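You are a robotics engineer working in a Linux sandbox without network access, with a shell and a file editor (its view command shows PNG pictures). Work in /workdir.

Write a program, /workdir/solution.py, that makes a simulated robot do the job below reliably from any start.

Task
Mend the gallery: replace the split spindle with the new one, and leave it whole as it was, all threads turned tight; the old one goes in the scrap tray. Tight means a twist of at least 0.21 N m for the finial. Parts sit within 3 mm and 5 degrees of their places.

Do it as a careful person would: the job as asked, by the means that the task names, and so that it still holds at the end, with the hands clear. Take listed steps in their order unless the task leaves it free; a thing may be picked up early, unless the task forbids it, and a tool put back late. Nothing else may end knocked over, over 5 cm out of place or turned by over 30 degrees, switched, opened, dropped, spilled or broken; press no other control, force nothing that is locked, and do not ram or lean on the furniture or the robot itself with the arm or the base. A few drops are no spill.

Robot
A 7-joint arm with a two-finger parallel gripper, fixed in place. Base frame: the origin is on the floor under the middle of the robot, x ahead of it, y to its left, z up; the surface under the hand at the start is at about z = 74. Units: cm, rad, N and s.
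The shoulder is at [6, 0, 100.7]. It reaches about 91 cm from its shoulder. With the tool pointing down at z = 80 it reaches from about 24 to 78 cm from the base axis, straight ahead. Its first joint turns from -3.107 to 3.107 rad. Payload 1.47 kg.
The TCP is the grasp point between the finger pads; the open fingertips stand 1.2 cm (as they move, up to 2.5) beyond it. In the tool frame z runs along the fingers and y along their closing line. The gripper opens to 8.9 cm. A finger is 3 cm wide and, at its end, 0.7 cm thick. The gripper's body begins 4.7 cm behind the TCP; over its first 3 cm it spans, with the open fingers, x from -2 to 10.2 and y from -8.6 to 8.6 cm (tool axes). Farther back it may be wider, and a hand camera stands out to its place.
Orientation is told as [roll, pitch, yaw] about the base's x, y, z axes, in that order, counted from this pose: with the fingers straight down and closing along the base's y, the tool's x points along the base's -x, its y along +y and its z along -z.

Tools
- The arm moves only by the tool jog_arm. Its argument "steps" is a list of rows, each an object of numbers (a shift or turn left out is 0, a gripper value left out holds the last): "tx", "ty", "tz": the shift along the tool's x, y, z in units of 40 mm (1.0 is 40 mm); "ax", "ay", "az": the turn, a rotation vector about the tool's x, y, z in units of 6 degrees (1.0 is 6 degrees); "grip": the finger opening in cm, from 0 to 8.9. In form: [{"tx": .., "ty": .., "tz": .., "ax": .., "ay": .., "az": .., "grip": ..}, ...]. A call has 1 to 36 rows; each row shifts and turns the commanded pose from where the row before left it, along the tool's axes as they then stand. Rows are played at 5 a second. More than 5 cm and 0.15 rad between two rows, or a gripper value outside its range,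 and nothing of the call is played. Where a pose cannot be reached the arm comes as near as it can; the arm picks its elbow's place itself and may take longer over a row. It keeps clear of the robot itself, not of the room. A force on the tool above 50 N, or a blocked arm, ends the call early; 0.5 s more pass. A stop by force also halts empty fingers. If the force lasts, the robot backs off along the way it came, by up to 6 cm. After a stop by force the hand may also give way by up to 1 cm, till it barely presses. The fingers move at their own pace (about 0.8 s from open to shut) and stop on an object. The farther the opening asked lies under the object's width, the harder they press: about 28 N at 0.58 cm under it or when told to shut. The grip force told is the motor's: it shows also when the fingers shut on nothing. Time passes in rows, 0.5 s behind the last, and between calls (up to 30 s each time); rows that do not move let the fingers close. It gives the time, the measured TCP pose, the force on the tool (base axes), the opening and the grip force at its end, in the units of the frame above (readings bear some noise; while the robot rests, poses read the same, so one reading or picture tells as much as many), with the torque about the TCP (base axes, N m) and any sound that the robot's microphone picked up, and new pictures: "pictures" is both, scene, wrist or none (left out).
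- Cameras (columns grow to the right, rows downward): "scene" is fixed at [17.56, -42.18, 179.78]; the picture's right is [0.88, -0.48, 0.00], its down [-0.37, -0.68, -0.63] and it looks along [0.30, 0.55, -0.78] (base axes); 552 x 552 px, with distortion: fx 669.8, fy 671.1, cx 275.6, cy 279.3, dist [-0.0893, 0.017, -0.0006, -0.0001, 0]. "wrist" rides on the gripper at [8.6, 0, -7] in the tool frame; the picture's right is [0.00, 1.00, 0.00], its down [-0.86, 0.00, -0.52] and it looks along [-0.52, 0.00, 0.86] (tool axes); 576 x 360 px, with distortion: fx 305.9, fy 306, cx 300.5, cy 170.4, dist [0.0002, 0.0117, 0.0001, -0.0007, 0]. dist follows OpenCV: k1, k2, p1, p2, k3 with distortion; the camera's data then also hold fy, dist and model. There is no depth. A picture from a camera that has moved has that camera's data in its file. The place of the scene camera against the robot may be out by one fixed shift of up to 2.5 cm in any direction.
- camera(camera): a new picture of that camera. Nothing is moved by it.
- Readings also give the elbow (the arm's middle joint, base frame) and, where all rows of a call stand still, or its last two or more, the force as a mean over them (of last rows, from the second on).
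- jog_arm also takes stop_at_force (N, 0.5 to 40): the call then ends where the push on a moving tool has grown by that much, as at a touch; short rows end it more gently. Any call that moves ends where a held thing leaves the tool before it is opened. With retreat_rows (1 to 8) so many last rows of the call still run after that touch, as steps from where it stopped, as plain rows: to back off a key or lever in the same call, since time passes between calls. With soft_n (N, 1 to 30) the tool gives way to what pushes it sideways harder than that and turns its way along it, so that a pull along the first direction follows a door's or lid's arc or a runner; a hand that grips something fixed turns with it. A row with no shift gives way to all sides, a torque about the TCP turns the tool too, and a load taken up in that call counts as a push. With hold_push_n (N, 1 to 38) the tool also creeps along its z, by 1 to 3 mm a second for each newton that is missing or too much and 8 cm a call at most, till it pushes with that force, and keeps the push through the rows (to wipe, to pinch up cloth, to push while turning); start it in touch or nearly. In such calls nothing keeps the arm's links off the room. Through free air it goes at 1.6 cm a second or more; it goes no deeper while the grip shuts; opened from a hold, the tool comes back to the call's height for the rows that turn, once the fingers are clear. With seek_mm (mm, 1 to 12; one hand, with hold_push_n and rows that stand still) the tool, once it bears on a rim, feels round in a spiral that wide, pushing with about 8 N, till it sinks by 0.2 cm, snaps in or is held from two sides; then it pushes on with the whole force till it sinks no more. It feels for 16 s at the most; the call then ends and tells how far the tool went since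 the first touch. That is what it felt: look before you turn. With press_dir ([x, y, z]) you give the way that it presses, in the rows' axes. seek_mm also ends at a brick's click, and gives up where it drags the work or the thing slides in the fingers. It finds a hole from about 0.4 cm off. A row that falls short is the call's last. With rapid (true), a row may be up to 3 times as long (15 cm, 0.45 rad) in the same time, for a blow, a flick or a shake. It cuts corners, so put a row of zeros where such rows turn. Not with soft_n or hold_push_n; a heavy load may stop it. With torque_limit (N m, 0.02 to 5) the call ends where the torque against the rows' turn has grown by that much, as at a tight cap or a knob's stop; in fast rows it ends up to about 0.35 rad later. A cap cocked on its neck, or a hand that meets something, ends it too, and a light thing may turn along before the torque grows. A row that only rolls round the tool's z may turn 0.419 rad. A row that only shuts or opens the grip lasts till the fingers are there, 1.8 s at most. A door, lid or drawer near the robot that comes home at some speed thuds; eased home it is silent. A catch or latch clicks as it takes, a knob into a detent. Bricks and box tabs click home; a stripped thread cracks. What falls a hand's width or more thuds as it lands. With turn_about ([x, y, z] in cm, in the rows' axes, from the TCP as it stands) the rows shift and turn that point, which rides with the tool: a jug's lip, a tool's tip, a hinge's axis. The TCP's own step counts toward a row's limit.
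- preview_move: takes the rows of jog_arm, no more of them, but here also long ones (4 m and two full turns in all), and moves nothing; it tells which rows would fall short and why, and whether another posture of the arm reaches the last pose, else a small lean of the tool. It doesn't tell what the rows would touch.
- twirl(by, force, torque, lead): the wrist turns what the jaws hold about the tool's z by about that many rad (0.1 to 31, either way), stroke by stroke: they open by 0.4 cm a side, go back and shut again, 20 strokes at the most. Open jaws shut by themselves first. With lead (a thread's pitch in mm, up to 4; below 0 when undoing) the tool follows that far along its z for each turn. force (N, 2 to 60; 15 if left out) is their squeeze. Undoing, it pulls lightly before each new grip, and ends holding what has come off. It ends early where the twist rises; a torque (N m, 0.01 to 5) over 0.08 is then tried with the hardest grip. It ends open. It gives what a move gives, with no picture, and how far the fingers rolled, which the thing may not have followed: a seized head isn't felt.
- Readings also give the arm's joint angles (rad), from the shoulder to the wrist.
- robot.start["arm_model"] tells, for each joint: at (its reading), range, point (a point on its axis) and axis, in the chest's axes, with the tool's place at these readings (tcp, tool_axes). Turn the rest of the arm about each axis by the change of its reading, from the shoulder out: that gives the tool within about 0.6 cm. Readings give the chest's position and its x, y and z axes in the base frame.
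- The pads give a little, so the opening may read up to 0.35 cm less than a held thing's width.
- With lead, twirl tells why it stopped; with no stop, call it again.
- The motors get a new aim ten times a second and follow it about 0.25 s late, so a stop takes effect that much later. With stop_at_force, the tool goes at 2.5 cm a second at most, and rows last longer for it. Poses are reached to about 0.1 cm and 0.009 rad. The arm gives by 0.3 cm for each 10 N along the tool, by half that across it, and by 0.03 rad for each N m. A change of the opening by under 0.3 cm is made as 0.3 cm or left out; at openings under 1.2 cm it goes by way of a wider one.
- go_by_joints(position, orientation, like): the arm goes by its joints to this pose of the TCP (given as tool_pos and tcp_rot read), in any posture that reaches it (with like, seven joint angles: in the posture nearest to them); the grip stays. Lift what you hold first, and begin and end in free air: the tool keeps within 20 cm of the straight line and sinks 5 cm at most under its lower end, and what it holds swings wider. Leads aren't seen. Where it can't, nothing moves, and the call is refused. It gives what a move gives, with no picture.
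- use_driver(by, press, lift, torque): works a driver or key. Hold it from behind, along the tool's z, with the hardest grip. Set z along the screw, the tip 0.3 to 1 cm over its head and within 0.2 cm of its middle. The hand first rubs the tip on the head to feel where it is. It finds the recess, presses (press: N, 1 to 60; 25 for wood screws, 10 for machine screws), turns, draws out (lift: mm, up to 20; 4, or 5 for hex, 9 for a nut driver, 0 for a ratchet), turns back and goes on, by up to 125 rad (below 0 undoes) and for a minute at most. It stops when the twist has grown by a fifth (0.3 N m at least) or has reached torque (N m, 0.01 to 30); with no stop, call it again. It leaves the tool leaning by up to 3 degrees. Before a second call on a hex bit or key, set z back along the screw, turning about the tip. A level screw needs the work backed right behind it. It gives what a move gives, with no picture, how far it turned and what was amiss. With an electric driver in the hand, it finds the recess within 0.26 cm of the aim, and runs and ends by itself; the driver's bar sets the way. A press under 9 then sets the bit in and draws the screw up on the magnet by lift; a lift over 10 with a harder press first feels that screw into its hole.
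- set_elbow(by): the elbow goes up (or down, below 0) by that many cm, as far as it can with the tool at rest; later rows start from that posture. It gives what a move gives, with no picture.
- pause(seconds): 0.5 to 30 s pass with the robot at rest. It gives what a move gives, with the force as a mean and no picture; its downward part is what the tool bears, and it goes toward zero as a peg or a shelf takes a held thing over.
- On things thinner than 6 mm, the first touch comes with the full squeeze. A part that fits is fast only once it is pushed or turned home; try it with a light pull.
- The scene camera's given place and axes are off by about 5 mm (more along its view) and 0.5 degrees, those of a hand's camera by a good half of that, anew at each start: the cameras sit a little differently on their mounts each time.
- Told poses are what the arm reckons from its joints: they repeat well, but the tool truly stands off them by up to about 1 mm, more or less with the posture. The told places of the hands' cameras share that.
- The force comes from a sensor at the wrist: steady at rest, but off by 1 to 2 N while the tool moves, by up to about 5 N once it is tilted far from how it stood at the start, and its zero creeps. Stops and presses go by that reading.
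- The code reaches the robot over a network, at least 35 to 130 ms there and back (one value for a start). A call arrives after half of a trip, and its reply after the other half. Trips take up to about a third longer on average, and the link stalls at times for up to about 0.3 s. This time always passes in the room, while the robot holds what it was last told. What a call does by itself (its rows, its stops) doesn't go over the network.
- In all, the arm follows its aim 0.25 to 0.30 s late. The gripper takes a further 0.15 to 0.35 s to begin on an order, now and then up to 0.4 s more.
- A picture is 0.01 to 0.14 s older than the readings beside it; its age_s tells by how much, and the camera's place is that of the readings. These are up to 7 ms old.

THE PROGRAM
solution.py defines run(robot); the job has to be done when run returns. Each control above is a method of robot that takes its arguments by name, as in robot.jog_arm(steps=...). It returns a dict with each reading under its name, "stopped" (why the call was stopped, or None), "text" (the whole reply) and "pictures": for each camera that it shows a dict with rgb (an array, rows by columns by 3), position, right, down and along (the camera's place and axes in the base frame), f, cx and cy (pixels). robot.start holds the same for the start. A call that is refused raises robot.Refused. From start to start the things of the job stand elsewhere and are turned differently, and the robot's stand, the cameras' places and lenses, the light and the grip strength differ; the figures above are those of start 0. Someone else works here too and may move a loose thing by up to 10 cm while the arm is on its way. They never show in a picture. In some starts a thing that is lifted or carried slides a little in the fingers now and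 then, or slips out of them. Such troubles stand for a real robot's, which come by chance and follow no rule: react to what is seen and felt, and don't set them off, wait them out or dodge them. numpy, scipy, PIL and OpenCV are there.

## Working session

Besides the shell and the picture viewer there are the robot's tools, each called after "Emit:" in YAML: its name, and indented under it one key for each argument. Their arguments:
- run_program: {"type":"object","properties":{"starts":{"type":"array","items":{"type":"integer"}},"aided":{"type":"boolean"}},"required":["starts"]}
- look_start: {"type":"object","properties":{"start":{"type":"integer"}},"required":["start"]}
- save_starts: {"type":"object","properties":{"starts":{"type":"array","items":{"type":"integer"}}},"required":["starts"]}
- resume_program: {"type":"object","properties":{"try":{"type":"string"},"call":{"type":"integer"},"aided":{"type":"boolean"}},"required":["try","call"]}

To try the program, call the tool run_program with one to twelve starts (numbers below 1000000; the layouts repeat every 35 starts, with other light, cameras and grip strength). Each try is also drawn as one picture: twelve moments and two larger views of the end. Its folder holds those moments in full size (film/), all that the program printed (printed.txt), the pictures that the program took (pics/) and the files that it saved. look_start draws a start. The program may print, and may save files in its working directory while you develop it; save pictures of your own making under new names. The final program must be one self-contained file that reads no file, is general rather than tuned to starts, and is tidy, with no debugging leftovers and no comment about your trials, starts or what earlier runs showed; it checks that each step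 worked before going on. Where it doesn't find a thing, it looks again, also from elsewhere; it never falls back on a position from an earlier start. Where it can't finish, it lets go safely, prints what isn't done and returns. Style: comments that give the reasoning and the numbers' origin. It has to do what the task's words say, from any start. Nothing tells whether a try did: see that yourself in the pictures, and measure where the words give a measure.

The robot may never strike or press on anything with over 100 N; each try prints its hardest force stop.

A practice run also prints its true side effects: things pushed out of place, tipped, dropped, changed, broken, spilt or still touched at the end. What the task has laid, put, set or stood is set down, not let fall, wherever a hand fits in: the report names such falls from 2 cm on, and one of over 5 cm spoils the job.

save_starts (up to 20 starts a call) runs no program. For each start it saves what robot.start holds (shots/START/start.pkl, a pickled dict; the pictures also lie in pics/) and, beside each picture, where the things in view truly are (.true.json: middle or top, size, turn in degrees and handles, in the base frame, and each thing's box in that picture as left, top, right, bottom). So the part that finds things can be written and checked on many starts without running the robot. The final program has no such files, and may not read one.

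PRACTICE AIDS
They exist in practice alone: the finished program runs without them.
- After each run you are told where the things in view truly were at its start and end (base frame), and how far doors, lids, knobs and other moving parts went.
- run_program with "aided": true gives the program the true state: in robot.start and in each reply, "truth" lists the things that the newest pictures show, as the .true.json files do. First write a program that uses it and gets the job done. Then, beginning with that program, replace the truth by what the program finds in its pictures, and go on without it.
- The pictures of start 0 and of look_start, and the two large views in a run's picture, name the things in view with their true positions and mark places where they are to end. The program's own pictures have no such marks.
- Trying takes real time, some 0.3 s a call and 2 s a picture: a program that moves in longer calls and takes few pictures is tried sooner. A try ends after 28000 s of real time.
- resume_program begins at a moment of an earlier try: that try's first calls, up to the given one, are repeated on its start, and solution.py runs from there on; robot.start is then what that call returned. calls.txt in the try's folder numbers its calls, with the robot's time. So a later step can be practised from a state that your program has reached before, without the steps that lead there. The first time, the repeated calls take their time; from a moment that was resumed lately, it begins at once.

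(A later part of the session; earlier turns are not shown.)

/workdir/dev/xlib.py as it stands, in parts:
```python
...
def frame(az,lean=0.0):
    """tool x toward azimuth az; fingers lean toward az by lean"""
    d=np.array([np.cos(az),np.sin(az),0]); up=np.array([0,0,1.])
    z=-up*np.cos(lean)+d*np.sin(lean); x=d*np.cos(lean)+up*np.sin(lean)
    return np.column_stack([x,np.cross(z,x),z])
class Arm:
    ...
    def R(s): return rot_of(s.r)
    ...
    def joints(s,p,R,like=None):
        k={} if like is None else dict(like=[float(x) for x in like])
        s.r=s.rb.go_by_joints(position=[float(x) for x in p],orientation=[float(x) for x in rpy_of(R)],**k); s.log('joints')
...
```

```bash
cd /workdir/runs; ls -la --time-style=full-iso 011*/printed.txt 011*/solution.py; for d in 011_start2 011_start23 011_start9; do echo $d; grep -E 'HAND|MOVED|turns|NOT|touch|parked|lean' $d/printed.txt | cut -c1-110; done
```

```text
-rw-r--r-- 1 agent agent 41071 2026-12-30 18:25:08.629429408 +0000 011_start17/printed.txt
-rw-r--r-- 1 agent agent 11450 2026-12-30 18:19:09.994180047 +0000 011_start17/solution.py
-rw-r--r-- 1 agent agent 37636 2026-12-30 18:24:58.078394333 +0000 011_start2/printed.txt
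-rw-r--r-- 1 agent agent 11450 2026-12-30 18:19:10.282575907 +0000 011_start2/solution.py
-rw-r--r-- 1 agent agent 62619 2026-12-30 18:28:43.374138459 +0000 011_start23/printed.txt
-rw-r--r-- 1 agent agent 11450 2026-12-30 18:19:10.278406791 +0000 011_start23/solution.py
-rw-r--r-- 1 agent agent 49561 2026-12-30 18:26:33.023418231 +0000 011_start9/printed.txt
-rw-r--r-- 1 agent agent 11450 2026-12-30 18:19:09.998021133 +0000 011_start9/solution.py
011_start2
turns 6.49352167814933
HAND fin_up [ 0.02 -0.    1.87] yaw 94 tilt 0 gap 2.76
HAND fin_arr [-0.09  0.04  1.97] yaw 94 tilt 0 gap 2.76
turns 9.999999999999998
HAND fin_up [ 1.94 -2.78 16.93] yaw 164 tilt 88 gap 0.0
HAND fin_arr [-7.65  2.85 -0.06] yaw 90 tilt 0 gap 0.0
HAND plank_grip [-0.    0.02  2.07] yaw 0 tilt 0 gap 4.0
HAND plank_up [-0.01  0.03  2.12] yaw 0 tilt 0 gap 4.0
HAND plank_arr [-0.   -0.04  2.08] yaw 0 tilt 0 gap 4.0
HAND plank_grip [-0.04  0.03  2.1 ] yaw 0 tilt 0 gap 3.0
HAND plank_up [-0.04  0.05  2.03] yaw 0 tilt 0 gap 3.0
HAND plank_arr [-0.11 -0.03  2.15] yaw 0 tilt 0 gap 3.0
HAND old_grip [0.67 0.03 2.68] yaw 90 tilt 0 gap 1.56
HAND old_up [0.75 0.01 2.67] yaw 90 tilt 0 gap 1.56
HAND old_arr [ 0.64 -0.04  2.74] yaw 90 tilt 45 gap 1.56
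011_start23
turns 6.49352167814933
HAND fin_up [-0.11 -0.09  1.91] yaw 107 tilt 0 gap 2.73
HAND fin_arr [-0.1   0.06  1.97] yaw 107 tilt 0 gap 2.73
turns 9.0
HAND fin_up [-0.27  0.02  1.75] yaw 153 tilt 21 gap 2.67
HAND fin_arr [-0.21  0.12  1.88] yaw 153 tilt 19 gap 2.67
HAND plank_grip [-0.01  0.02  2.08] yaw 0 tilt 0 gap 4.0
HAND plank_up [-0.03  0.01  2.12] yaw 0 tilt 0 gap 4.0
HAND plank_arr [-0.07  0.02  2.13] yaw 0 tilt 0 gap 4.0
HAND plank_grip [0.01 0.02 2.05] yaw 0 tilt 0 gap 3.01
HAND plank_up [-0.01  0.    2.07] yaw 0 tilt 0 gap 3.01
HAND plank_arr [0.02 0.03 2.04] yaw 0 tilt 0 gap 3.01
HAND old_grip [0.71 0.01 2.67] yaw 90 tilt 0 gap 1.55
HAND old_up [0.74 0.09 2.64] yaw 90 tilt 0 gap 1.55
HAND old_arr [0.7  0.09 2.69] yaw 90 tilt 45 gap 1.55
HAND old_down [0.72 0.11 2.74] yaw 90 tilt 60 gap 1.55
lean 0.7330382858376184
HAND new_grip [-1.84  0.06  2.18] yaw 31 tilt 0 gap 1.52
HAND new_up [-1.96  0.07  2.11] yaw 31 tilt 0 gap 1.52
HAND new_arr [-1.79  0.08  2.15] yaw 31 tilt 0 gap 1.52
HAND new_in [-1.84  0.    2.1 ] yaw 31 tilt 0 gap 1.52
parked {'name': 'top rail', 'centre': [52.0, 24.0, 74.6], 'size': [33.6, 3.0, 1.2], 'yaw': -90.0, 'tilt': 0, '
HAND plank_grip2 [-0.    0.    2.04] yaw 0 tilt 0 gap 3.01
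HAND plank_arr2 [-0.04  0.02  2.1 ] yaw 0 tilt 0 gap 3.01
HAND plank_on [-0.03  0.06  2.04] yaw 0 tilt 0 gap 3.01
parked {'name': 'capping', 'centre': [44.0, 24.0, 74.6], 'size': [34.8, 4.0, 1.2], 'yaw': -90.0, 'tilt': 0, 'f
HAND plank_grip2 [-0.02  0.05  2.08] yaw 180 tilt 0 gap 4.0
HAND plank_arr2 [-0.12  0.04  2.06] yaw 180 tilt 0 gap 4.0
HAND plank_on [-0.05  0.04  2.09] yaw 180 tilt 0 gap 4.0
parked {'name': 'finial', 'centre': [37.0, 30.9, 75.9], 'size': [2.8, 2.7, 3.9], 'yaw': -28.0, 'tilt': 0, 'foo
HAND fin_grip2 [0.07 0.04 1.5 ] yaw 107 tilt 1 gap 2.73
HAND fin_arr2 [-0.02 -0.06  1.54] yaw 106 tilt 0 gap 2.73
HAND fin_on [ 0.   -0.03  1.59] yaw 106 tilt 0 gap 2.73
touch at 0.5599999999999892
turns 5.981644969286207
HAND fin_stop [0.   0.05 1.35] yaw 41 tilt 0 gap 2.76
HAND fin_tight [-0.    0.04  1.36] yaw 36 tilt 0 gap 2.76
parked {'name': 'finial', 'centre': [38.5, 39.6, 75.9], 'size': [2.8, 2.7, 3.9], 'yaw': 26.0, 'tilt': 0, 'foot
HAND fin_grip2 [-0.24  0.03  1.45] yaw 155 tilt 0 gap 2.67
HAND fin_arr2 [-0.32 -0.    1.47] yaw 155 tilt 0 gap 2.67
HAND fin_on [-0.31  0.03  1.56] yaw 155 tilt 0 gap 2.67
touch at 0.5999999999999954
turns 2.6644444444444435
HAND fin_stop [0.29 0.01 1.96] yaw 27 tilt 0 gap 2.73
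HAND fin_tight [ 0.26 -0.01  1.92] yaw 27 tilt 0 gap 2.67
011_start9
turns 6.49352167814933
HAND fin_up [-0.09 -0.08  1.87] yaw 106 tilt 0 gap 2.72
HAND fin_arr [0.01 0.04 1.93] yaw 106 tilt 0 gap 2.72
turns 6.49352167814933
HAND fin_up [-0.01 -0.02  1.81] yaw 80 tilt 0 gap 2.72
HAND fin_arr [-0.11  0.02  1.86] yaw 81 tilt 0 gap 2.72
HAND plank_grip [0.03 0.08 1.75] yaw 0 tilt 2 gap 4.0
HAND plank_up [-0.    0.06  1.96] yaw 0 tilt 1 gap 4.0
HAND plank_arr [0.01 0.01 1.97] yaw 0 tilt 1 gap 4.0
HAND plank_grip [ 0.05 -0.03  2.06] yaw 0 tilt 0 gap 3.01
HAND plank_up [ 0.08 -0.01  2.03] yaw 0 tilt 0 gap 3.01
HAND plank_arr [0.01 0.01 2.14] yaw 0 tilt 0 gap 3.01
HAND old_grip [0.7  0.   2.71] yaw 90 tilt 0 gap 1.57
HAND old_up [0.75 0.08 2.69] yaw 90 tilt 0 gap 1.57
HAND old_arr [ 0.71 -0.02  2.75] yaw 90 tilt 45 gap 1.57
HAND old_down [0.69 0.03 2.73] yaw 90 tilt 61 gap 1.57
lean 0.5235987755982988
HAND new_grip [-1.27  0.06  2.43] yaw 45 tilt 0 gap 1.63
HAND new_up [-1.26  0.1   2.42] yaw 45 tilt 0 gap 1.63
HAND new_arr [-1.28  0.04  2.45] yaw 45 tilt 0 gap 1.63
HAND new_in [-1.28  0.04  2.44] yaw 45 tilt 1 gap 1.63
parked {'name': 'top rail', 'centre': [47.0, 24.1, 74.6], 'size': [33.6, 3.0, 1.2], 'yaw': -90.0, 'tilt': 0, '
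HAND plank_grip2 [0.02 0.01 2.06] yaw 0 tilt 0 gap 3.01
HAND plank_arr2 [-0.01  0.05  2.14] yaw 0 tilt 0 gap 3.01
HAND plank_on [0.   0.06 2.07] yaw 0 tilt 0 gap 3.01
parked {'name': 'capping', 'centre': [39.0, 24.0, 74.6], 'size': [34.8, 4.0, 1.2], 'yaw': -90.0, 'tilt': 0, 'f
HAND plank_grip2 [0.04 0.03 2.04] yaw 180 tilt 0 gap 4.0
HAND plank_arr2 [ 0.01 -0.01  2.05] yaw 180 tilt 0 gap 4.0
HAND plank_on [0.02 0.06 2.03] yaw 180 tilt 0 gap 4.0
parked {'name': 'finial', 'centre': [32.1, 31.0, 75.9], 'size': [2.8, 2.7, 3.9], 'yaw': -24.0, 'tilt': 0, 'foo
HAND fin_grip2 [-0.05  0.05  1.47] yaw 106 tilt 0 gap 2.72
HAND fin_arr2 [-0.07 -0.07  1.55] yaw 106 tilt 0 gap 2.72
HAND fin_on [-0.02 -0.02  1.58] yaw 106 tilt 0 gap 2.72
touch at 0.5499999999999983
turns 5.969213677785246
HAND fin_stop [0.01 0.01 1.38] yaw 39 tilt 0 gap 2.75
HAND fin_tight [0.01 0.01 1.36] yaw 55 tilt 0 gap 2.72
parked {'name': 'finial', 'centre': [33.0, 39.0, 75.9], 'size': [2.8, 2.7, 3.9], 'yaw': -44.0, 'tilt': 0, 'foo
HAND fin_grip2 [0.01 0.02 1.51] yaw 81 tilt 0 gap 2.72
HAND fin_arr2 [ 0.01 -0.09  1.6 ] yaw 80 tilt 0 gap 2.72
HAND fin_on [-0.03 -0.05  1.64] yaw 79 tilt 0 gap 2.72
touch at 0.6100000000000005
turns 5.980913716844975
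HAND fin_stop [0.01 0.03 1.37] yaw 14 tilt 0 gap 2.75
HAND fin_tight [-0.02  0.03  1.36] yaw 29 tilt 0 gap 2.72
```

```bash
cd /workdir/runs; python3 - <<'E'
import re
def show(d,a,b,pat=None,mx=60):
    n=0
    for l in open(d+'/printed.txt'):
        m=re.match(r'(\w+) ([\d.]+) ',l)
        if m and a<=float(m[2])<=b and (pat is None or m[1] in pat):
            print(re.sub(r'\s+',' ',l)[:215]); n+=1
            if n>=mx: break
    print()
show('011_start2',100,480,('undo','pull'),30)
show('011_start23',735,845,('screw',),12)
show('011_start9',500,548,('screw','snug','hold'),30)
E
```

```text
undo 101.3 [55.86, -19.11, 88.32] err [-0.03 -0. 0.37] [-0.002 -0.002 0.004] F [-0.1, 0.4, -0.3] M [-0.06, -0.01, 0.0] gap 2.76 27.9 
pull 103.3 [55.87, -19.11, 89.29] err [-0.02 -0. 0.44] [-0.002 -0.002 0.001] F [0.0, 0.2, -0.4] M [-0.03, -0.01, 0.0] gap 2.76 27.9 
undo 130.6 [76.94, 1.87, 87.23] err [-0. 0.06 -0.04] [ 0.005 -0.001 0. ] F [4.7, 0.5, 0.3] M [0.01, 0.29, 0.05] gap 2.68 27.4 
undo 140.6 [76.9, 1.79, 87.32] err [-0.04 -0.02 0.01] [ 0.005 -0.005 -0.001] F [5.3, 1.3, 1.4] M [-0.01, 0.27, 0.02] gap 2.76 27.7 
undo 150.6 [76.89, 1.75, 87.32] err [-0.05 -0.06 -0.02] [ 0.006 -0.001 -0.001] F [7.8, 0.7, 0.5] M [0.02, 0.26, 0.01] gap 2.76 28.0 
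undo 161.1 [76.82, 1.7, 87.37] err [-0.12 -0.11 -0. ] [ 0.002 -0.003 -0.001] F [8.4, 0.0, 0.2] M [0.04, 0.33, 0.0] gap 2.72 27.3 
undo 171.2 [76.79, 1.59, 87.33] err [-0.15 -0.22 -0.08] [ 0.005 -0.001 0.002] F [8.6, -0.9, 0.3] M [0.0, 0.35, 0.0] gap 2.72 28.0 
undo 181.2 [76.78, 1.59, 87.36] err [-0.16 -0.22 -0.08] [ 0.002 -0.006 -0.007] F [11.1, -0.2, 0.4] M [0.02, 0.3, -0.03] gap 2.76 27.7 
undo 191.7 [76.74, 1.53, 87.34] err [-0.2 -0.28 -0.13] [ 0.002 -0.009 -0.006] F [13.3, -0.8, 0.1] M [0.04, 0.26, -0.04] gap 2.76 28.1 
undo 202.5 [76.71, 1.47, 87.35] err [-0.23 -0.34 -0.16] [ 0.003 -0.009 -0.009] F [11.4, -2.0, 0.6] M [0.11, 0.23, -0.04] gap 2.72 27.9 
undo 212.7 [76.63, 1.32, 87.34] err [-0.31 -0.49 -0.2 ] [ 0.001 -0.003 -0.011] F [14.8, -1.4, 0.3] M [0.04, 0.29, -0.09] gap 2.72 28.7 
undo 223.1 [76.64, 1.34, 87.39] err [-0.3 -0.47 -0.18] [ 0. -0.008 -0.015] F [16.0, -1.1, 0.4] M [-0.02, -0.04, -0.08] gap 2.72 28.3 
undo 233.3 [76.59, 1.27, 87.34] err [-0.35 -0.54 -0.27] [ 0.001 -0.006 -0.018] F [14.6, -1.3, 0.4] M [-0.03, 0.01, -0.09] gap 2.72 28.1 
undo 243.8 [76.53, 1.16, 87.36] err [-0.41 -0.65 -0.28] [ 0.001 -0.006 -0.017] F [18.5, -1.7, 0.2] M [0.09, 0.22, -0.13] gap 2.68 27.8 
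undo 254.0 [76.5, 1.13, 87.39] err [-0.44 -0.68 -0.28] [-0.002 -0.011 -0.018] F [20.0, -3.2, 0.2] M [0.09, 0.29, -0.14] gap 2.68 28.3 
undo 264.5 [76.44, 1.03, 87.31] err [-0.5 -0.78 -0.4 ] [-0.004 -0.007 -0.024] F [21.0, -2.9, 0.2] M [0.11, 0.13, -0.18] gap 2.72 28.3 
undo 275.2 [76.39, 0.93, 87.35] err [-0.55 -0.88 -0.39] [-0.006 -0.006 -0.025] F [19.7, -4.6, 0.2] M [0.08, 0.2, -0.22] gap 2.68 28.0 
undo 285.3 [76.31, 0.86, 87.37] err [-0.63 -0.95 -0.4 ] [-0.005 -0.008 -0.026] F [23.5, -5.0, 0.5] M [0.09, 0.16, -0.27] gap 2.68 28.1 
undo 295.9 [76.3, 0.82, 87.36] err [-0.64 -0.99 -0.45] [-0.006 -0.011 -0.029] F [24.1, -5.1, 0.4] M [-0.03, 0.08, -0.31] gap 2.68 28.0 
undo 306.6 [76.25, 0.69, 87.35] err [-0.69 -1.12 -0.49] [-0.007 -0.007 -0.03 ] F [24.6, -5.9, 0.4] M [-0.06, 0.19, -0.34] gap 2.68 27.2 
pull 307.9 [76.26, 0.68, 87.35] err [-0.68 -1.13 -0.49] [-0.007 -0.007 -0.035] F [6.1, 1.4, 0.3] M [0.05, 0.14, -0.01] gap 2.68 27.7 ['stopped in row 3: the force on the tool changed by as much as was asked; the com
undo 318.9 [76.8, 1.72, 87.73] err [-0.14 -0.09 -0.14] [ 0.005 -0.024 -0.033] F [21.7, 10.6, 0.5] M [0.18, 0.2, 0.01] gap 2.72 27.8 
pull 320.2 [76.8, 1.71, 87.73] err [-0.14 -0.1 -0.15] [ 0.003 -0.022 -0.04 ] F [5.7, 0.9, 0.6] M [0.05, 0.29, 0.04] gap 2.72 27.2 ['stopped in row 4: the force on the tool changed by as much as was asked; the comman
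undo 331.1 [76.85, 1.79, 87.81] err [-0.09 -0.02 -0.1 ] [ 0.008 -0.025 -0.035] F [8.9, 0.7, 0.4] M [0.13, 0.41, 0.04] gap 2.76 27.7 
pull 332.5 [76.85, 1.78, 87.81] err [-0.09 -0.03 -0.1 ] [ 0.01 -0.026 -0.035] F [4.4, 0.8, 0.5] M [-0.06, 0.21, 0.06] gap 2.76 27.8 ['stopped in row 4: the force on the tool changed by as much as was asked; the comm
undo 343.7 [76.8, 1.72, 87.89] err [-0.14 -0.09 -0.05] [ 0.011 -0.027 -0.04 ] F [10.7, 0.5, 0.4] M [0.18, 0.23, 0.01] gap 2.76 27.6 
pull 345.2 [76.81, 1.71, 87.89] err [-0.13 -0.1 -0.05] [ 0.011 -0.027 -0.042] F [5.5, -0.6, 0.3] M [0.07, 0.28, 0.09] gap 2.76 27.7 ['stopped in row 5: the force on the tool changed by as much as was asked; the comm
undo 356.2 [76.69, 1.7, 88.04] err [-0.25 -0.11 0.07] [ 0.005 -0.03 -0.036] F [6.2, 0.2, 0.9] M [0.08, 0.04, 0.05] gap 2.68 28.0 
pull 357.6 [76.64, 1.7, 88.21] err [-0.3 -0.11 0. ] [ 0.003 -0.027 -0.037] F [4.4, -0.6, -0.1] M [0.06, 0.09, 0.06] gap 2.68 27.8 ['stopped in row 4: the force on the tool changed by as much as was asked; the comman
undo 368.6 [76.65, 1.53, 88.11] err [-0.29 -0.28 0.1 ] [ 0.002 -0.036 -0.036] F [9.3, -0.9, 0.4] M [0.0, -0.06, 0.01] gap 2.72 27.9 

screw 769.1 [62.7, 46.14, 87.8] err [ 0.02 0.02 -0.01] [-0.002 -0.005 -0.003] F [2.9, -1.3, -1.2] M [0.04, 0.04, 0.02] gap 2.67 27.9 
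screw 779.8 [62.62, 46.16, 87.79] err [-0.06 0.04 0.02] [ 0.001 -0.002 -0.003] F [3.3, 2.3, -0.5] M [0.06, 0.09, 0.04] gap 2.76 28.3 
screw 790.2 [62.54, 46.18, 87.75] err [-0.14 0.06 0.01] [0.001 0.002 0.004] F [2.7, 3.2, -0.8] M [0.06, 0.02, 0.05] gap 2.76 28.0 
screw 800.6 [62.45, 46.21, 87.77] err [-0.23 0.09 0.06] [ 0. 0. -0.003] F [6.8, 5.9, -0.5] M [0.04, 0.15, 0.1] gap 2.67 27.9 
screw 811.1 [62.36, 46.23, 87.78] err [-0.32 0.11 0.11] [-0. -0.005 -0.001] F [5.4, 6.0, -0.5] M [0.02, 0.13, 0.1] gap 2.76 27.8 
screw 821.5 [62.28, 46.27, 87.86] err [-0.4 0.15 0.22] [ 0.003 -0.005 0. ] F [6.7, 8.0, -0.6] M [0.09, 0.05, 0.13] gap 2.76 28.0 
screw 831.8 [62.25, 46.3, 87.84] err [-0.43 0.18 0.23] [ 0.003 -0.005 0.007] F [4.9, 7.4, -0.5] M [0.18, -0.16, 0.12] gap 2.73 27.6 
screw 842.6 [62.11, 46.33, 87.84] err [-0.57 0.21 0.27] [ 0.007 -0.007 -0.002] F [1.6, 0.6, -0.5] M [0.05, 0.06, 0.02] gap 2.73 28.2 ['stopped in row 15: the torque grew by the amount asked; the commanded pose is no

hold 506.1 [31.98, 37.58, 86.11] err [-0.02 0.02 0.02] [ 0.005 0.001 -0. ] F [-0.4, -0.5, 0.0] M [0.06, -0.07, 0.0] gap 8.9 0.1 
hold 510.9 [32.99, 39.0, 82.48] err [-0.01 0. -0.02] [-0. -0.004 0.001] F [-0.1, -0.2, -0.2] M [0.03, -0.03, 0.0] gap 4.22 0.1 
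hold 522.5 [57.99, 45.99, 89.3] err [-0.01 -0.01 0. ] [ 0. -0.002 -0.002] F [-0.1, -0.3, -0.7] M [0.04, -0.03, 0.0] gap 2.72 21.5 
screw 529.6 [57.98, 46.02, 87.86] err [-0.02 0.02 0.03] [ 0.004 -0.001 0.001] F [-0.3, -0.5, 2.7] M [0.02, -0.02, 0.03] gap 2.72 20.5 
screw 539.1 [58.0, 46.05, 87.7] err [ 0. 0.05 -0.05] [ 0.002 -0.001 -0.004] F [-0.9, -1.0, 2.1] M [0.07, -0.01, 0.02] gap 2.75 20.9 
```

```bash
cd /workdir/runs; python3 - <<'E'
import re,pickle,glob
for d in ('011_start9','011_start23','011_start17'):
    print(d); on=0
    for l in open(d+'/printed.txt'):
        if l.startswith('screw') and 'stopped' in l or l.startswith('snug'):
            m=re.search(r'\] \[(.*?)\] F (\[.*?\]) M \[(.*?)\] gap (\S+)',l); print(m[3].split(',')[2],'(',m[1].split()[2],m[4],')',end='')
        if l.startswith('HAND fin_tight'): print()
    for f in sorted(glob.glob(d+'/**/v*fin_[ost][nti]*.pkl',recursive=True)):
        v=pickle.load(open(f,'rb')); print(f.split('/')[-1],[(t['centre'],t['yaw']) for t in v['truth'] if t['name']=='finial' and t['centre'][2]>80],v['r']['tcp_rot'])
E
ls 011_start9 | head -8
cd /workdir/dev; cat > e7.py <<'E'
def run(robot):
    a=Arm(robot)
    def test(name,row,k=3):
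        a.joints([45,10,100],frame(0.6),like=[0.2,0,0,1.5,0,1.5,0]); p,R=a.p,a.R
        for i in range(k): a.r=robot.jog_arm(steps=[row]*36,pictures='none')
        print('RES',name,row,'per row cm',np.round(R.T@(a.p-p)/36/k,4),'rad',np.round(Rot.from_matrix(R.T@a.R).as_rotvec()/36/k,5))
    u=np.radians(6)
    test('a',dict(tx=0.004/4,ty=0.014/4,tz=0.027/4,az=0.0004/u))
    test('b',dict(tx=0.0061/4,ty=-0.017/4,az=0.0014/u,ax=0.0007/u))
    test('c',dict(tx=0.01/4,ty=0.02/4,az=0.00024/u,ay=0.0017/u))
    test('d',dict(tx=0.10/4,az=0.01/u),2)
E
cat xlib.py e7.py > ../solution.py
```

```text
011_start9
 -0.03 ( -0.002 2.75 ) 0.12 ( 0.008 2.75 ) 0.08 ( 0.009 2.75 ) 0.16 ( 0.011 2.75 ) 0.17 ( 0.013 2.75 ) 0.18 ( 0.007 2.75 ) 0.23 ( 0.012 2.75 ) 0.21 ( 0.009 2.75 ) 0.18 ( 0.012 2.72 ) 0.17 ( 0.012 2.72 ) 0.17 ( 0.012 2.72 ) 0.17 ( 0.01 2.69 ) 0.23 ( 0.012 2.69 ) 0.27 ( 0.015 2.69 ) 0.29 ( 0.013 2.72 ) 0.27 ( 0.016 2.72 )
 -0.09 ( 0.002 2.75 ) 0.08 ( 0.014 2.75 ) 0.08 ( 0.01 2.75 ) 0.2 ( 0.01 2.75 ) 0.2 ( 0.013 2.75 ) 0.23 ( 0.013 2.75 ) 0.21 ( 0.018 2.75 ) 0.19 ( 0.011 2.72 ) 0.15 ( 0.011 2.72 ) 0.2 ( 0.011 2.72 ) 0.24 ( 0.014 2.69 ) 0.25 ( 0.017 2.69 ) 0.29 ( 0.021 2.69 ) 0.25 ( 0.019 2.72 ) 0.34 ( 0.015 2.72 )
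v055_fin_on.pkl [([58.0, 16.0, 86.3], 89.0)] [-0.002, -0.002, -0.299]
v056_fin_stop.pkl [([58.0, 16.0, 85.7], 99.0)] [0.0, -0.003, -2.098]
v057_fin_tight.pkl [([58.0, 16.0, 85.7], 81.0)] [0.0, -0.005, -2.683]
v062_fin_on.pkl [([58.0, 46.0, 86.3], 87.0), ([58.0, 16.0, 85.7], 81.0)] [0.0, -0.002, 0.131]
v063_fin_stop.pkl [([58.0, 46.0, 85.7], 94.0), ([58.0, 16.0, 85.7], 81.0)] [-0.002, 0.0, -1.742]
v064_fin_tight.pkl [([58.0, 46.0, 85.7], 78.0), ([58.0, 16.0, 85.7], 81.0)] [-0.002, 0.002, -2.292]
011_start23
 -0.12 ( 0.001 2.76 ) 0.14 ( 0.008 2.76 ) 0.21 ( 0.013 2.73 ) 0.27 ( 0.016 2.76 ) 0.24 ( 0.013 2.76 ) 0.18 ( 0.014 2.76 ) 0.1 ( 0.013 2.76 ) 0.1 ( 0.009 2.76 ) 0.11 ( 0.01 2.73 ) 0.1 ( 0.013 2.73 ) 0.12 ( 0.012 2.67 ) 0.26 ( 0.014 2.67 ) 0.23 ( 0.015 2.73 ) 0.26 ( 0.019 2.73 ) 0.27 ( 0.018 2.76 ) 0.26 ( 0.013 2.76 )
 0.02 ( -0.002 2.73 ) 0.05 ( 0.003 2.73 ) 0.08 ( 0.002 2.73 ) 0.09 ( 0.003 2.73 ) 0.08 ( 0.005 2.73 ) 0.12 ( 0.003 2.73 ) 0.12 ( 0.007 2.73 ) 0.12 ( 0.003 2.73 ) 0.09 ( 0.003 2.73 ) 0.17 ( 0.009 2.73 ) 0.2 ( 0.04 2.73 ) 0.26 ( 0.062 2.67 ) 0.32 ( 0.075 2.67 )
v055_fin_on.pkl [([63.0, 16.0, 86.3], 88.0)] [0.0, 0.0, -0.32]
v056_fin_stop.pkl [([63.0, 16.0, 85.7], 95.0)] [0.002, -0.002, -2.197]
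v057_fin_tight.pkl [([63.0, 16.0, 85.7], 56.0)] [0.0, -0.002, -2.789]
v062_fin_on.pkl [([63.0, 46.0, 86.3], 74.0), ([63.0, 16.0, 85.7], 56.0)] [0.002, 0.349, -1.417]
v063_fin_stop.pkl [([63.0, 46.0, 86.1], -174.0), ([63.0, 16.0, 85.7], 56.0)] [-0.009, 0.353, 2.782]
v064_fin_tight.pkl [([63.0, 46.0, 86.1], 163.0), ([63.0, 16.0, 85.7], 56.0)] [-0.035, 0.351, 2.37]
011_start17
 -0.04 ( -0.001 2.75 ) 0.15 ( 0.002 2.75 ) 0.21 ( 0.006 2.75 ) 0.13 ( 0.006 2.75 ) 0.14 ( 0.005 2.75 ) 0.11 ( 0.003 2.75 ) 0.1 ( 0. 2.73 ) 0.17 ( 0.008 2.73 ) 0.26 ( 0.005 2.68 ) 0.27 ( 0.007 2.73 ) 0.23 ( 0.01 2.73 ) 0.32 ( 0.013 2.73 )
v055_fin_on.pkl [([48.1, 6.0, 87.0], 89.0)] [-0.003, 0.004, -0.454]
v056_fin_stop.pkl [([48.0, 6.0, 85.7], 178.0)] [0.002, 0.0, -2.075]
v057_fin_tight.pkl [([48.0, 6.0, 85.7], 168.0)] [0.002, -0.002, -2.503]
calls.txt
film
film.png
pics
printed.txt
solution.py
v000_over.pkl
v001_far.pkl
```

Emit:
run_program:
  starts: [0]

```text
start 0: the program ran to its end; ended at 92 s after 15 calls; force stops 0; side effects: none; picture: runs/012_start0/film.png
truly, at the start (base frame, cm): spindle middle [53.0, 41.0, 78.5], turned -90.0 degrees; spindle middle [53.0, 36.0, 78.5], turned -90.0 degrees; spindle middle [53.0, 31.0, 78.5], turned -90.0 degrees; spindle middle [60.9, 51.5, 78.7], turned -111.0 degrees; spindle middle [53.0, 21.0, 78.5], turned -90.0 degrees; top rail middle [53.0, 31.0, 82.0], turned -90.0 degrees; capping middle [53.0, 31.0, 83.2], turned -90.0 degrees; finial middle [53.0, 46.0, 85.7], turned -90.0 degrees; finial middle [53.0, 16.0, 85.7], turned -90.0 degrees; split spindle middle [53.0, 26.0, 78.5], turned -90.0 degrees; scrap tray top [57.0, 1.0, 74.4], turned -90.0 degrees
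truly, at the end (base frame, cm): spindle middle [53.0, 41.0, 78.5], turned -90.0 degrees; spindle middle [53.0, 36.0, 78.5], turned -90.0 degrees; spindle middle [53.0, 31.0, 78.5], turned -90.0 degrees; spindle middle [53.0, 21.0, 78.5], turned -90.0 degrees; capping middle [53.0, 31.0, 83.2], turned -90.0 degrees; finial middle [53.0, 16.0, 85.7], turned -90.0 degrees; split spindle middle [53.0, 26.0, 78.5], turned -90.0 degrees; scrap tray top [57.0, 1.0, 74.4], turned -90.0 degrees; scrap tray middle [57.0, 1.0, 75.7], turned -90.0 degrees; leaflet middle [87.8, 19.3, 87.3], turned -90.0 degrees
joints t 3.0 p [45.02, 10.04, 100.0] rot [0.002, 0.001, -2.543] F [0.0, 0.0, 0.2] M [0.0, -0.01, -0.01] gap 8.88 gf 0.1  
RES a {'tx': 0.001, 'ty': 0.0035, 'tz': 0.00675, 'az': np.float64(0.003819718634205488)} per row cm [-0.001   0.0098  0.03  ] rad [-0.0e+00  1.0e-05  3.1e-04]
joints t 27.4 p [44.99, 10.01, 100.03] rot [0.002, 0.002, -2.543] F [0.0, 0.0, -0.1] M [0.0, -0.01, -0.01] gap 8.88 gf 0.0  
RES b {'tx': 0.001525, 'ty': -0.00425, 'az': np.float64(0.013369015219719208), 'ax': np.float64(0.006684507609859604)} per row cm [ 0.0111 -0.0187 -0.0008] rad [ 7.30e-04 -1.00e-05  1.37e-03]
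joints t 51.8 p [44.99, 10.01, 100.02] rot [0.003, 0.0, -2.541] F [-0.2, 0.0, -0.2] M [-0.01, -0.05, 0.0] gap 8.88 gf 0.1  
RES c {'tx': 0.0025, 'ty': 0.005, 'az': np.float64(0.0022918311805232927), 'ay': np.float64(0.016233804195373323)} per row cm [ 0.0097  0.0207 -0.0008] rad [4.00e-05 1.69e-03 1.80e-04]
joints t 76.4 p [45.01, 10.04, 100.0] rot [0.003, 0.002, -2.542] F [0.0, 0.0, -0.3] M [0.0, -0.01, -0.01] gap 8.88 gf 0.2  
RES d {'tx': 0.025, 'az': np.float64(0.0954929658551372)} per row cm [ 0.0907  0.0342 -0.0004] rad [ 2.00e-05 -9.00e-05  9.97e-03]
```

```bash
cd /workdir; ls; ls dev runs; cat dev/aided.py; nproc; free -g
```

```text
dev
pics
runs
shots
solution.py
start0
summ.py
summ2.py
dev:
aided.py
e1.py
e2.py
e3.py
e4.py
e5.py
e6.py
e7.py
grip_ov.py
mont.py
topdown.py
xlib.py

runs:
002_start1
004_start0
005_start0
006_start0
007_start0
008_start0
009_start23
010_start17
010_start23
011_start17
011_start2
011_start23
011_start9
012_start0
import numpy as np, pickle
from scipy.spatial.transform import Rotation as Rot
UP=np.array([0,0,1.]); R0=np.diag([-1.,1.,-1.]); SH=np.array([6,0,100.7]); rad=np.radians
def heading(a): return np.array([np.cos(a),np.sin(a),0])
def frame(az,lean=0.0):
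    d=heading(az); z=-UP*np.cos(lean)+d*np.sin(lean); x=d*np.cos(lean)+UP*np.sin(lean)
    return np.column_stack([x,np.cross(z,x),z])
def radial(p): return np.arctan2(p[1]-SH[1],p[0]-SH[0])
def stretch(p,R):
    w=p-24.67*R[:,2]-SH; a=w@R[:,2]; return np.hypot(a,np.linalg.norm(w-a*R[:,2])-7.6)
def least_lean(ps,az,lo=0):
    for l in range(lo,75,2):
        if all(stretch(p,frame(az,rad(l)))<63.6 for p in ps): return rad(l)
class Arm:
    def __init__(s,robot):
        s.rb=robot; s.r=robot.start; s.p,s.R=s.meas(); s.k=0
    def meas(s): return np.array(s.r['tool_pos']),Rot.from_euler('xyz',s.r['tcp_rot']).as_matrix()@R0
    def log(s,tag):
        r=s.r; p,R=s.meas()
        extra=[l[:90] for l in r['text'].split('\n') if l.split(':')[0] not in ('t','tool_pos','tcp_rot','ft_force','moment','finger_gap','grip_force','joint angles','elbow','chest position','chest axes','pictures','mean force') and not l.startswith('joints allow')]
        print(tag,r['t'],r['tool_pos'],'err',np.round(p-s.p,2),np.round(Rot.from_matrix(R@s.R.T).as_rotvec(),3),'F',r['ft_force'],'M',r['moment'],'gap',r['finger_gap'],r['grip_force'],extra or '')
    def follow(s,poses,grip=None,tag='go',**k):
        while poses:
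            part,poses=poses[:36],poses[36:]
            rows=[]; p,R=s.p,s.R; path=[(p,R)]+part
            for q,S in part:
                t=R.T@(q-p)/4; a=np.degrees(Rot.from_matrix(R.T@S).as_rotvec())/6
                rows.append(dict(zip(('tx','ty','tz','ax','ay','az'),map(float,np.r_[t,a])))); p,R=q,S
            if grip is not None: rows[0]['grip']=grip
            s.r=s.rb.jog_arm(steps=rows,pictures='none',**k)
            if s.r['stopped']:
                mp,mR=s.meas(); c=[x for a,b in zip(path,path[1:]) for x in line(a,b,30)]
                s.p,s.R=min(c,key=lambda x:np.linalg.norm(x[0]-mp)+5*Rot.from_matrix(x[1].T@mR).magnitude())
                s.log(tag); return False
            s.p,s.R=p,R; s.log(tag)
        return True
    def move(s,p,R=None,step=4.0,**k):
        R=s.R if R is None else R; p=np.array(p,float)
        n=int(max(1,np.ceil(np.linalg.norm(p-s.p)/step),np.ceil(Rot.from_matrix(s.R.T@R).magnitude()/0.14)))
        return s.follow(line((s.p,s.R),(p,R),n),**k)
    def grip(s,g): s.follow([(s.p,s.R)],grip=g,tag='grip')
    def hold(s): s.follow([(s.p,s.R)]*2,tag='hold')
    def joints(s,p,R,like=None):
        az=radial(p); rel=(np.arctan2(R[1,0],R[0,0])-az+np.pi)%(2*np.pi)-np.pi
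        like=[az,0.3,0,1.6,0,1.2,-rel] if like is None else like
        s.r=s.rb.go_by_joints(position=[float(x) for x in p],orientation=[float(x) for x in Rot.from_matrix(R@R0).as_euler('xyz')],like=[float(x) for x in like])
        s.p,s.R=np.array(p,float),R; s.log('joints'); print('   q',s.r['joint angles'])
    def travel(s,p,R,z=95,**k):
        if s.p[2]<z-0.1: s.move([s.p[0],s.p[1],z],**k)
        if k.get('grip') is not None and abs(s.r['finger_gap']-k['grip'])>0.3: s.grip(k['grip'])
        s.joints(np.array([p[0],p[1],max(z,p[2])]),R)
        if p[2]<z: s.move(p,R)
    def pic(s,tag,cam='wrist'):
        r=s.rb.camera(camera=cam); s.truth=r.get('truth',[])
        pickle.dump(dict(tag=tag,pic=r['pictures'][cam],truth=s.truth,r={k:v for k,v in s.r.items() if k not in('pictures','truth','scene','wrist')}),open(f'v{s.k:03d}_{tag}.pkl','wb')); s.k+=1
        return r
    def find(s,name,near):
        c=[t for t in s.truth if t['name']==name and 'centre' in t]
        if not c: print('NOT SEEN',name); return None
        t=min(c,key=lambda t:np.linalg.norm(np.array(t['centre'])-near)); return t
    def inhand(s,name,tag):
        s.pic(tag); t=s.find(name,s.p); p,R=s.meas()
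        if t: print('HAND',tag,np.round(R.T@(np.array(t['centre'])-p),2),'yaw',round((t['yaw']-np.degrees(np.arctan2(R[1,0],R[0,0])))%180),'tilt',t['tilt'],'gap',s.r['finger_gap'])
        return t
def line(a,b,n):
    rv=Rot.from_matrix(a[1].T@b[1]).as_rotvec()
    return [(a[0]+(b[0]-a[0])*i/n,a[1]@Rot.from_rotvec(rv*i/n).as_matrix()) for i in range(1,n+1)]
def run(robot):
    a=Arm(robot); a.truth=robot.start['truth']
    cap=a.find('capping',np.zeros(3)); C=np.array(cap['centre']); C[2]=74; yaw=rad(cap['yaw'])
    U=heading(yaw); V=heading(yaw+np.pi/2); av=yaw+np.pi/2; au=yaw+np.pi
    G=lambda u,v,z:C+u*U+v*V+z*UP
    def view(tag,target,az,lean,dist,grip=8.9):
        R=frame(az,lean); along=R@np.array([-0.52,0,0.854]); cam=target-along*dist
        p=cam-R@np.array([8.6,0,-7]); print('stretch',round(stretch(p,R),1))
        a.travel(p,R,z=min(p[2],94),grip=grip); a.hold(); a.pic(tag)
    top=rad(31)
    view('over',G(0,-10,0),av,top,42)
    view('far',G(-22,-4,0),av,rad(45),32)
    view('top',G(0,-2,9),av,top,24)
    view('endA',G(6,0,9),au,0,24)
    view('endB',G(-6,0,9),yaw,0,24)
    def plan(c):
        az=radial(c)
        if stretch(c+3.6*UP,frame(az))<63.8: return az,0.,2.55
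        return az,rad(20),rad(60)
    def spin(c,az,lean,b0,b1,z0,z1,step=None,**k):
        step=step or (0.41 if lean==0 else 0.14)
        n=int(np.ceil(abs(b1-b0)/step)); P=[]
        for i in range(1,n+1):
            R=frame(az+b0+(b1-b0)*i/n,lean); P.append((c+UP*(z0+(z1-z0)*i/n)-R[:,2],R))
        return a.follow(P,**k)
    spots={'f0':G(21,-25,0),'f1':G(13,-26,0),'capping':G(7,-19,0),'top rail':G(7,-11,0)}
    spots['f0']=G(0,-26,0); spots['f1']=G(-8,-25,0)
    for i,u in enumerate((15,-15)):
        c=G(u,0,12.3); az,lean,H=plan(c); R=frame(az-H,lean)
        view(f'fin{i}',c,az,max(lean,rad(10)),17)
        a.travel(c-R[:,2]+4*UP,R,z=c[2]+6,grip=4.2); a.move(c-R[:,2],step=1,stop_at_force=6)
        z=0
        for k in range(30):
            a.grip(0); z1=z+2*H/2/np.pi*0.1
            spin(c,az,lean,-H,H,z,z1,tag='undo'); z=z1
            if z>0.57:
                p=a.p.copy()
                if a.move(p+0.9*UP,step=0.15,stop_at_force=4,tag='pull'): break
                a.move(p)
            a.grip(3.7); spin(c,az,lean,H,-H,z,z,tag='back')
        print('turns',z*10)
        a.move(a.p+1.5*UP); a.inhand('finial','fin_up')
        s=spots[f'f{i}']; R=frame(radial(s),lean); p=s+2.5*UP-R[:,2]
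        a.move(a.p+3*UP,frame(az,lean)) if lean else None
        a.travel(p+1.0*UP,R,z=92); a.inhand('finial','fin_arr')
        a.move(p-1*UP,step=0.2,stop_at_force=2); a.grip(4.2); a.move(a.p+6*UP); a.pic('fin_parked')
    Rp=frame(au)
    for name,z,w in (('capping',8.6,4),('top rail',7.4,3)):
        a.travel(G(0,0,z+2.65+3),Rp,z=92,grip=w+2); a.move(G(0,0,z+2.65),step=1,stop_at_force=6); a.grip(0); a.inhand(name,'plank_grip')
        a.move(G(0,0,15.5),step=0.4,stop_at_force=10); a.inhand(name,'plank_up')
        s=spots[name]; a.move(s+15.5*UP); a.move(s+3.6*UP); a.inhand(name,'plank_arr')
        a.move(s+2*UP,step=0.2,stop_at_force=3); a.grip(w+2); a.move(s+16*UP); a.pic('plank_parked')
        view('bare',G(0,-2,8),av,top,24)
    # old spindle
    c=G(5,0,7.3); l=least_lean([c+8*UP],av,-14); R=frame(av,l)
    a.travel(c+4*UP,R,z=92,grip=3.4); a.pic('old_hover'); a.move(c,step=1,stop_at_force=6); a.grip(0); a.inhand('split spindle','old_grip')
    a.move(c+8*UP,step=0.5,stop_at_force=10); a.inhand('split spindle','old_up')
    a.travel(G(30,0,22),frame(av,top),z=96); a.inhand('split spindle','old_arr'); t=a.find('scrap tray',G(30,4,0)); T=np.array(t['centre']); T[2]=74.4; print('tray',t)
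    R=frame(av,l+rad(60)); p=T-2.5*V+UP*5.5
    a.travel(p,R,z=90); a.pic('old_tray'); a.move(p-4*UP,step=0.3,stop_at_force=2); a.inhand('split spindle','old_down'); a.grip(3.0); a.move(a.p+12*UP); a.pic('old_laid')
    view('socket',G(5,0,2),av,top,20)
    # spare
    view('far2',G(-22,-4,0),av,rad(45),32)
    new=[t for t in a.truth if t['name']=='spindle' and abs((np.array(t['centre'])-C)@V)+max(0,abs((np.array(t['centre'])-C)@U)-12)>1][0]
    c=np.array(new['centre']); print('spare',c)
    for _ in range(3):
        g=c+2.8*UP; az=radial(g); l=least_lean([g,g+9*UP],az); R=frame(az,l); print('lean',l)
        a.travel(g+7*UP,R,z=94 if l else 92,grip=3.6) if stretch(g+13*UP,R)<64.3 else (a.travel(g+13*UP-3*heading(az),R,z=94,grip=3.6),a.move(g+7*UP))
        a.hold(); a.pic('spare_hover'); c2=np.array(a.find('spindle',c)['centre'])
        if np.linalg.norm(c2-c)<0.3: break
        print('MOVED',c,c2); c=c2
    a.move(g+3*UP); a.hold(); a.pic('spare_close'); print(a.find('spindle',c))
    a.move(g,step=1,stop_at_force=6); a.grip(0); a.inhand('spindle','new_grip')
    a.move(g+8*UP,step=0.5,stop_at_force=10); a.inhand('spindle','new_up')
    a.move(a.p+4*UP-3*heading(az))
    R=frame(av,l); p=G(5,0,7.3); a.travel(p+3*UP,R,z=93); a.hold(); t=a.inhand('spindle','new_arr')
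    a.move(p-0.4*UP,step=0.2,stop_at_force=4); a.inhand('spindle','new_in'); a.grip(3.2); a.move(a.p+9*UP); a.pic('new_done')
    for name,z,w in (('top rail',7.4,3),('capping',8.6,4)):
        s=spots[name]; view('plank_look',s-2*V,av,top,26); t=a.find(name,s); print('parked',t,s)
        for _ in range(3):
            s=np.array(t['centre']); s[2]=74; d=(rad(t['yaw'])-yaw+np.pi/2)%np.pi-np.pi/2
            a.travel(s+8*UP,frame(au+d),z=92,grip=w+2); a.hold(); a.pic('plank_hover'); t2=a.find(name,s)
            if np.linalg.norm(np.array(t2['centre'])-t['centre'])<0.3: break
            print('MOVED',t,t2); t=t2
        a.move(s+2.65*UP,step=1,stop_at_force=6); a.grip(0); a.inhand(name,'plank_grip2')
        a.move(s+15.5*UP); a.move(G(0,0,15.5),Rp); a.move(G(0,0,14.2)); a.inhand(name,'plank_arr2')
        a.move(G(0,0,z+2.2),step=0.2,stop_at_force=6); a.inhand(name,'plank_on'); a.grip(w+2); a.move(G(0,0,18)); a.pic('plank_done')
    for i,u in enumerate((15,-15)):
        c=G(u,0,12.3); az,lean,H=plan(c); s=spots[f'f{i}']
        view('fin_look',s+2*UP,radial(s),rad(20),20); t=a.find('finial',s); print('parked',t,s)
        for _ in range(3):
            s=np.array(t['centre']); s[2]=74; R=frame(radial(s),lean); p=s+2.5*UP-R[:,2]
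            a.travel(p+5*UP,R,z=90,grip=4.2); a.hold(); a.pic('fin_hover'); t2=a.find('finial',s)
            if np.linalg.norm(np.array(t2['centre'])-t['centre'])<0.3: break
            print('MOVED',t,t2); t=t2
        a.move(p,step=1,stop_at_force=6); a.grip(0); a.inhand('finial','fin_grip2')
        R=frame(az+H,lean); p=c-R[:,2]; a.move(a.p+12*UP); a.travel(p+2*UP,R,z=91); a.hold(); a.inhand('finial','fin_arr2')
        a.move(p,step=0.1,stop_at_force=3); a.inhand('finial','fin_on'); z=a.p[2]-p[2]-0.03; z0=z; print('touch at',z)
        done=False
        for k in range(30):
            z1=z-2*H/2/np.pi*0.1
            ok=spin(c,az,lean,H,-H,z,z1,step=None if z0-z1<0.52 else 0.14,tag='screw',torque_limit=0.1); 
            if not ok:
                b=(np.arctan2(a.R[1,0],a.R[0,0])-az+np.pi)%(2*np.pi)-np.pi; z-=(H-b)/2/np.pi*0.1; print('turns',(z0-z)*10); a.hold(); a.inhand('finial','fin_stop')
                for j in range(15):
                    if a.r['moment'][2]>0.3: done=True; break
                    spin(c,az,lean,b,b-0.04,z,z,tag='snug'); b-=0.04
                a.inhand('finial','fin_tight'); print(a.find('finial',c)); break
            z=z1
            a.grip(3.7); spin(c,az,lean,-H,H,z,z,tag='back'); a.grip(0)
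        a.grip(4.2); a.move(a.p+3.5*UP)
        a.move(a.p+4*UP-3*heading(az))
    view('final',G(0,-2,9),av,top,24)
2
               total        used        free      shared  buff/cache   available
Mem:               3           0           3           0           0           3
Swap:              0           0           0
```

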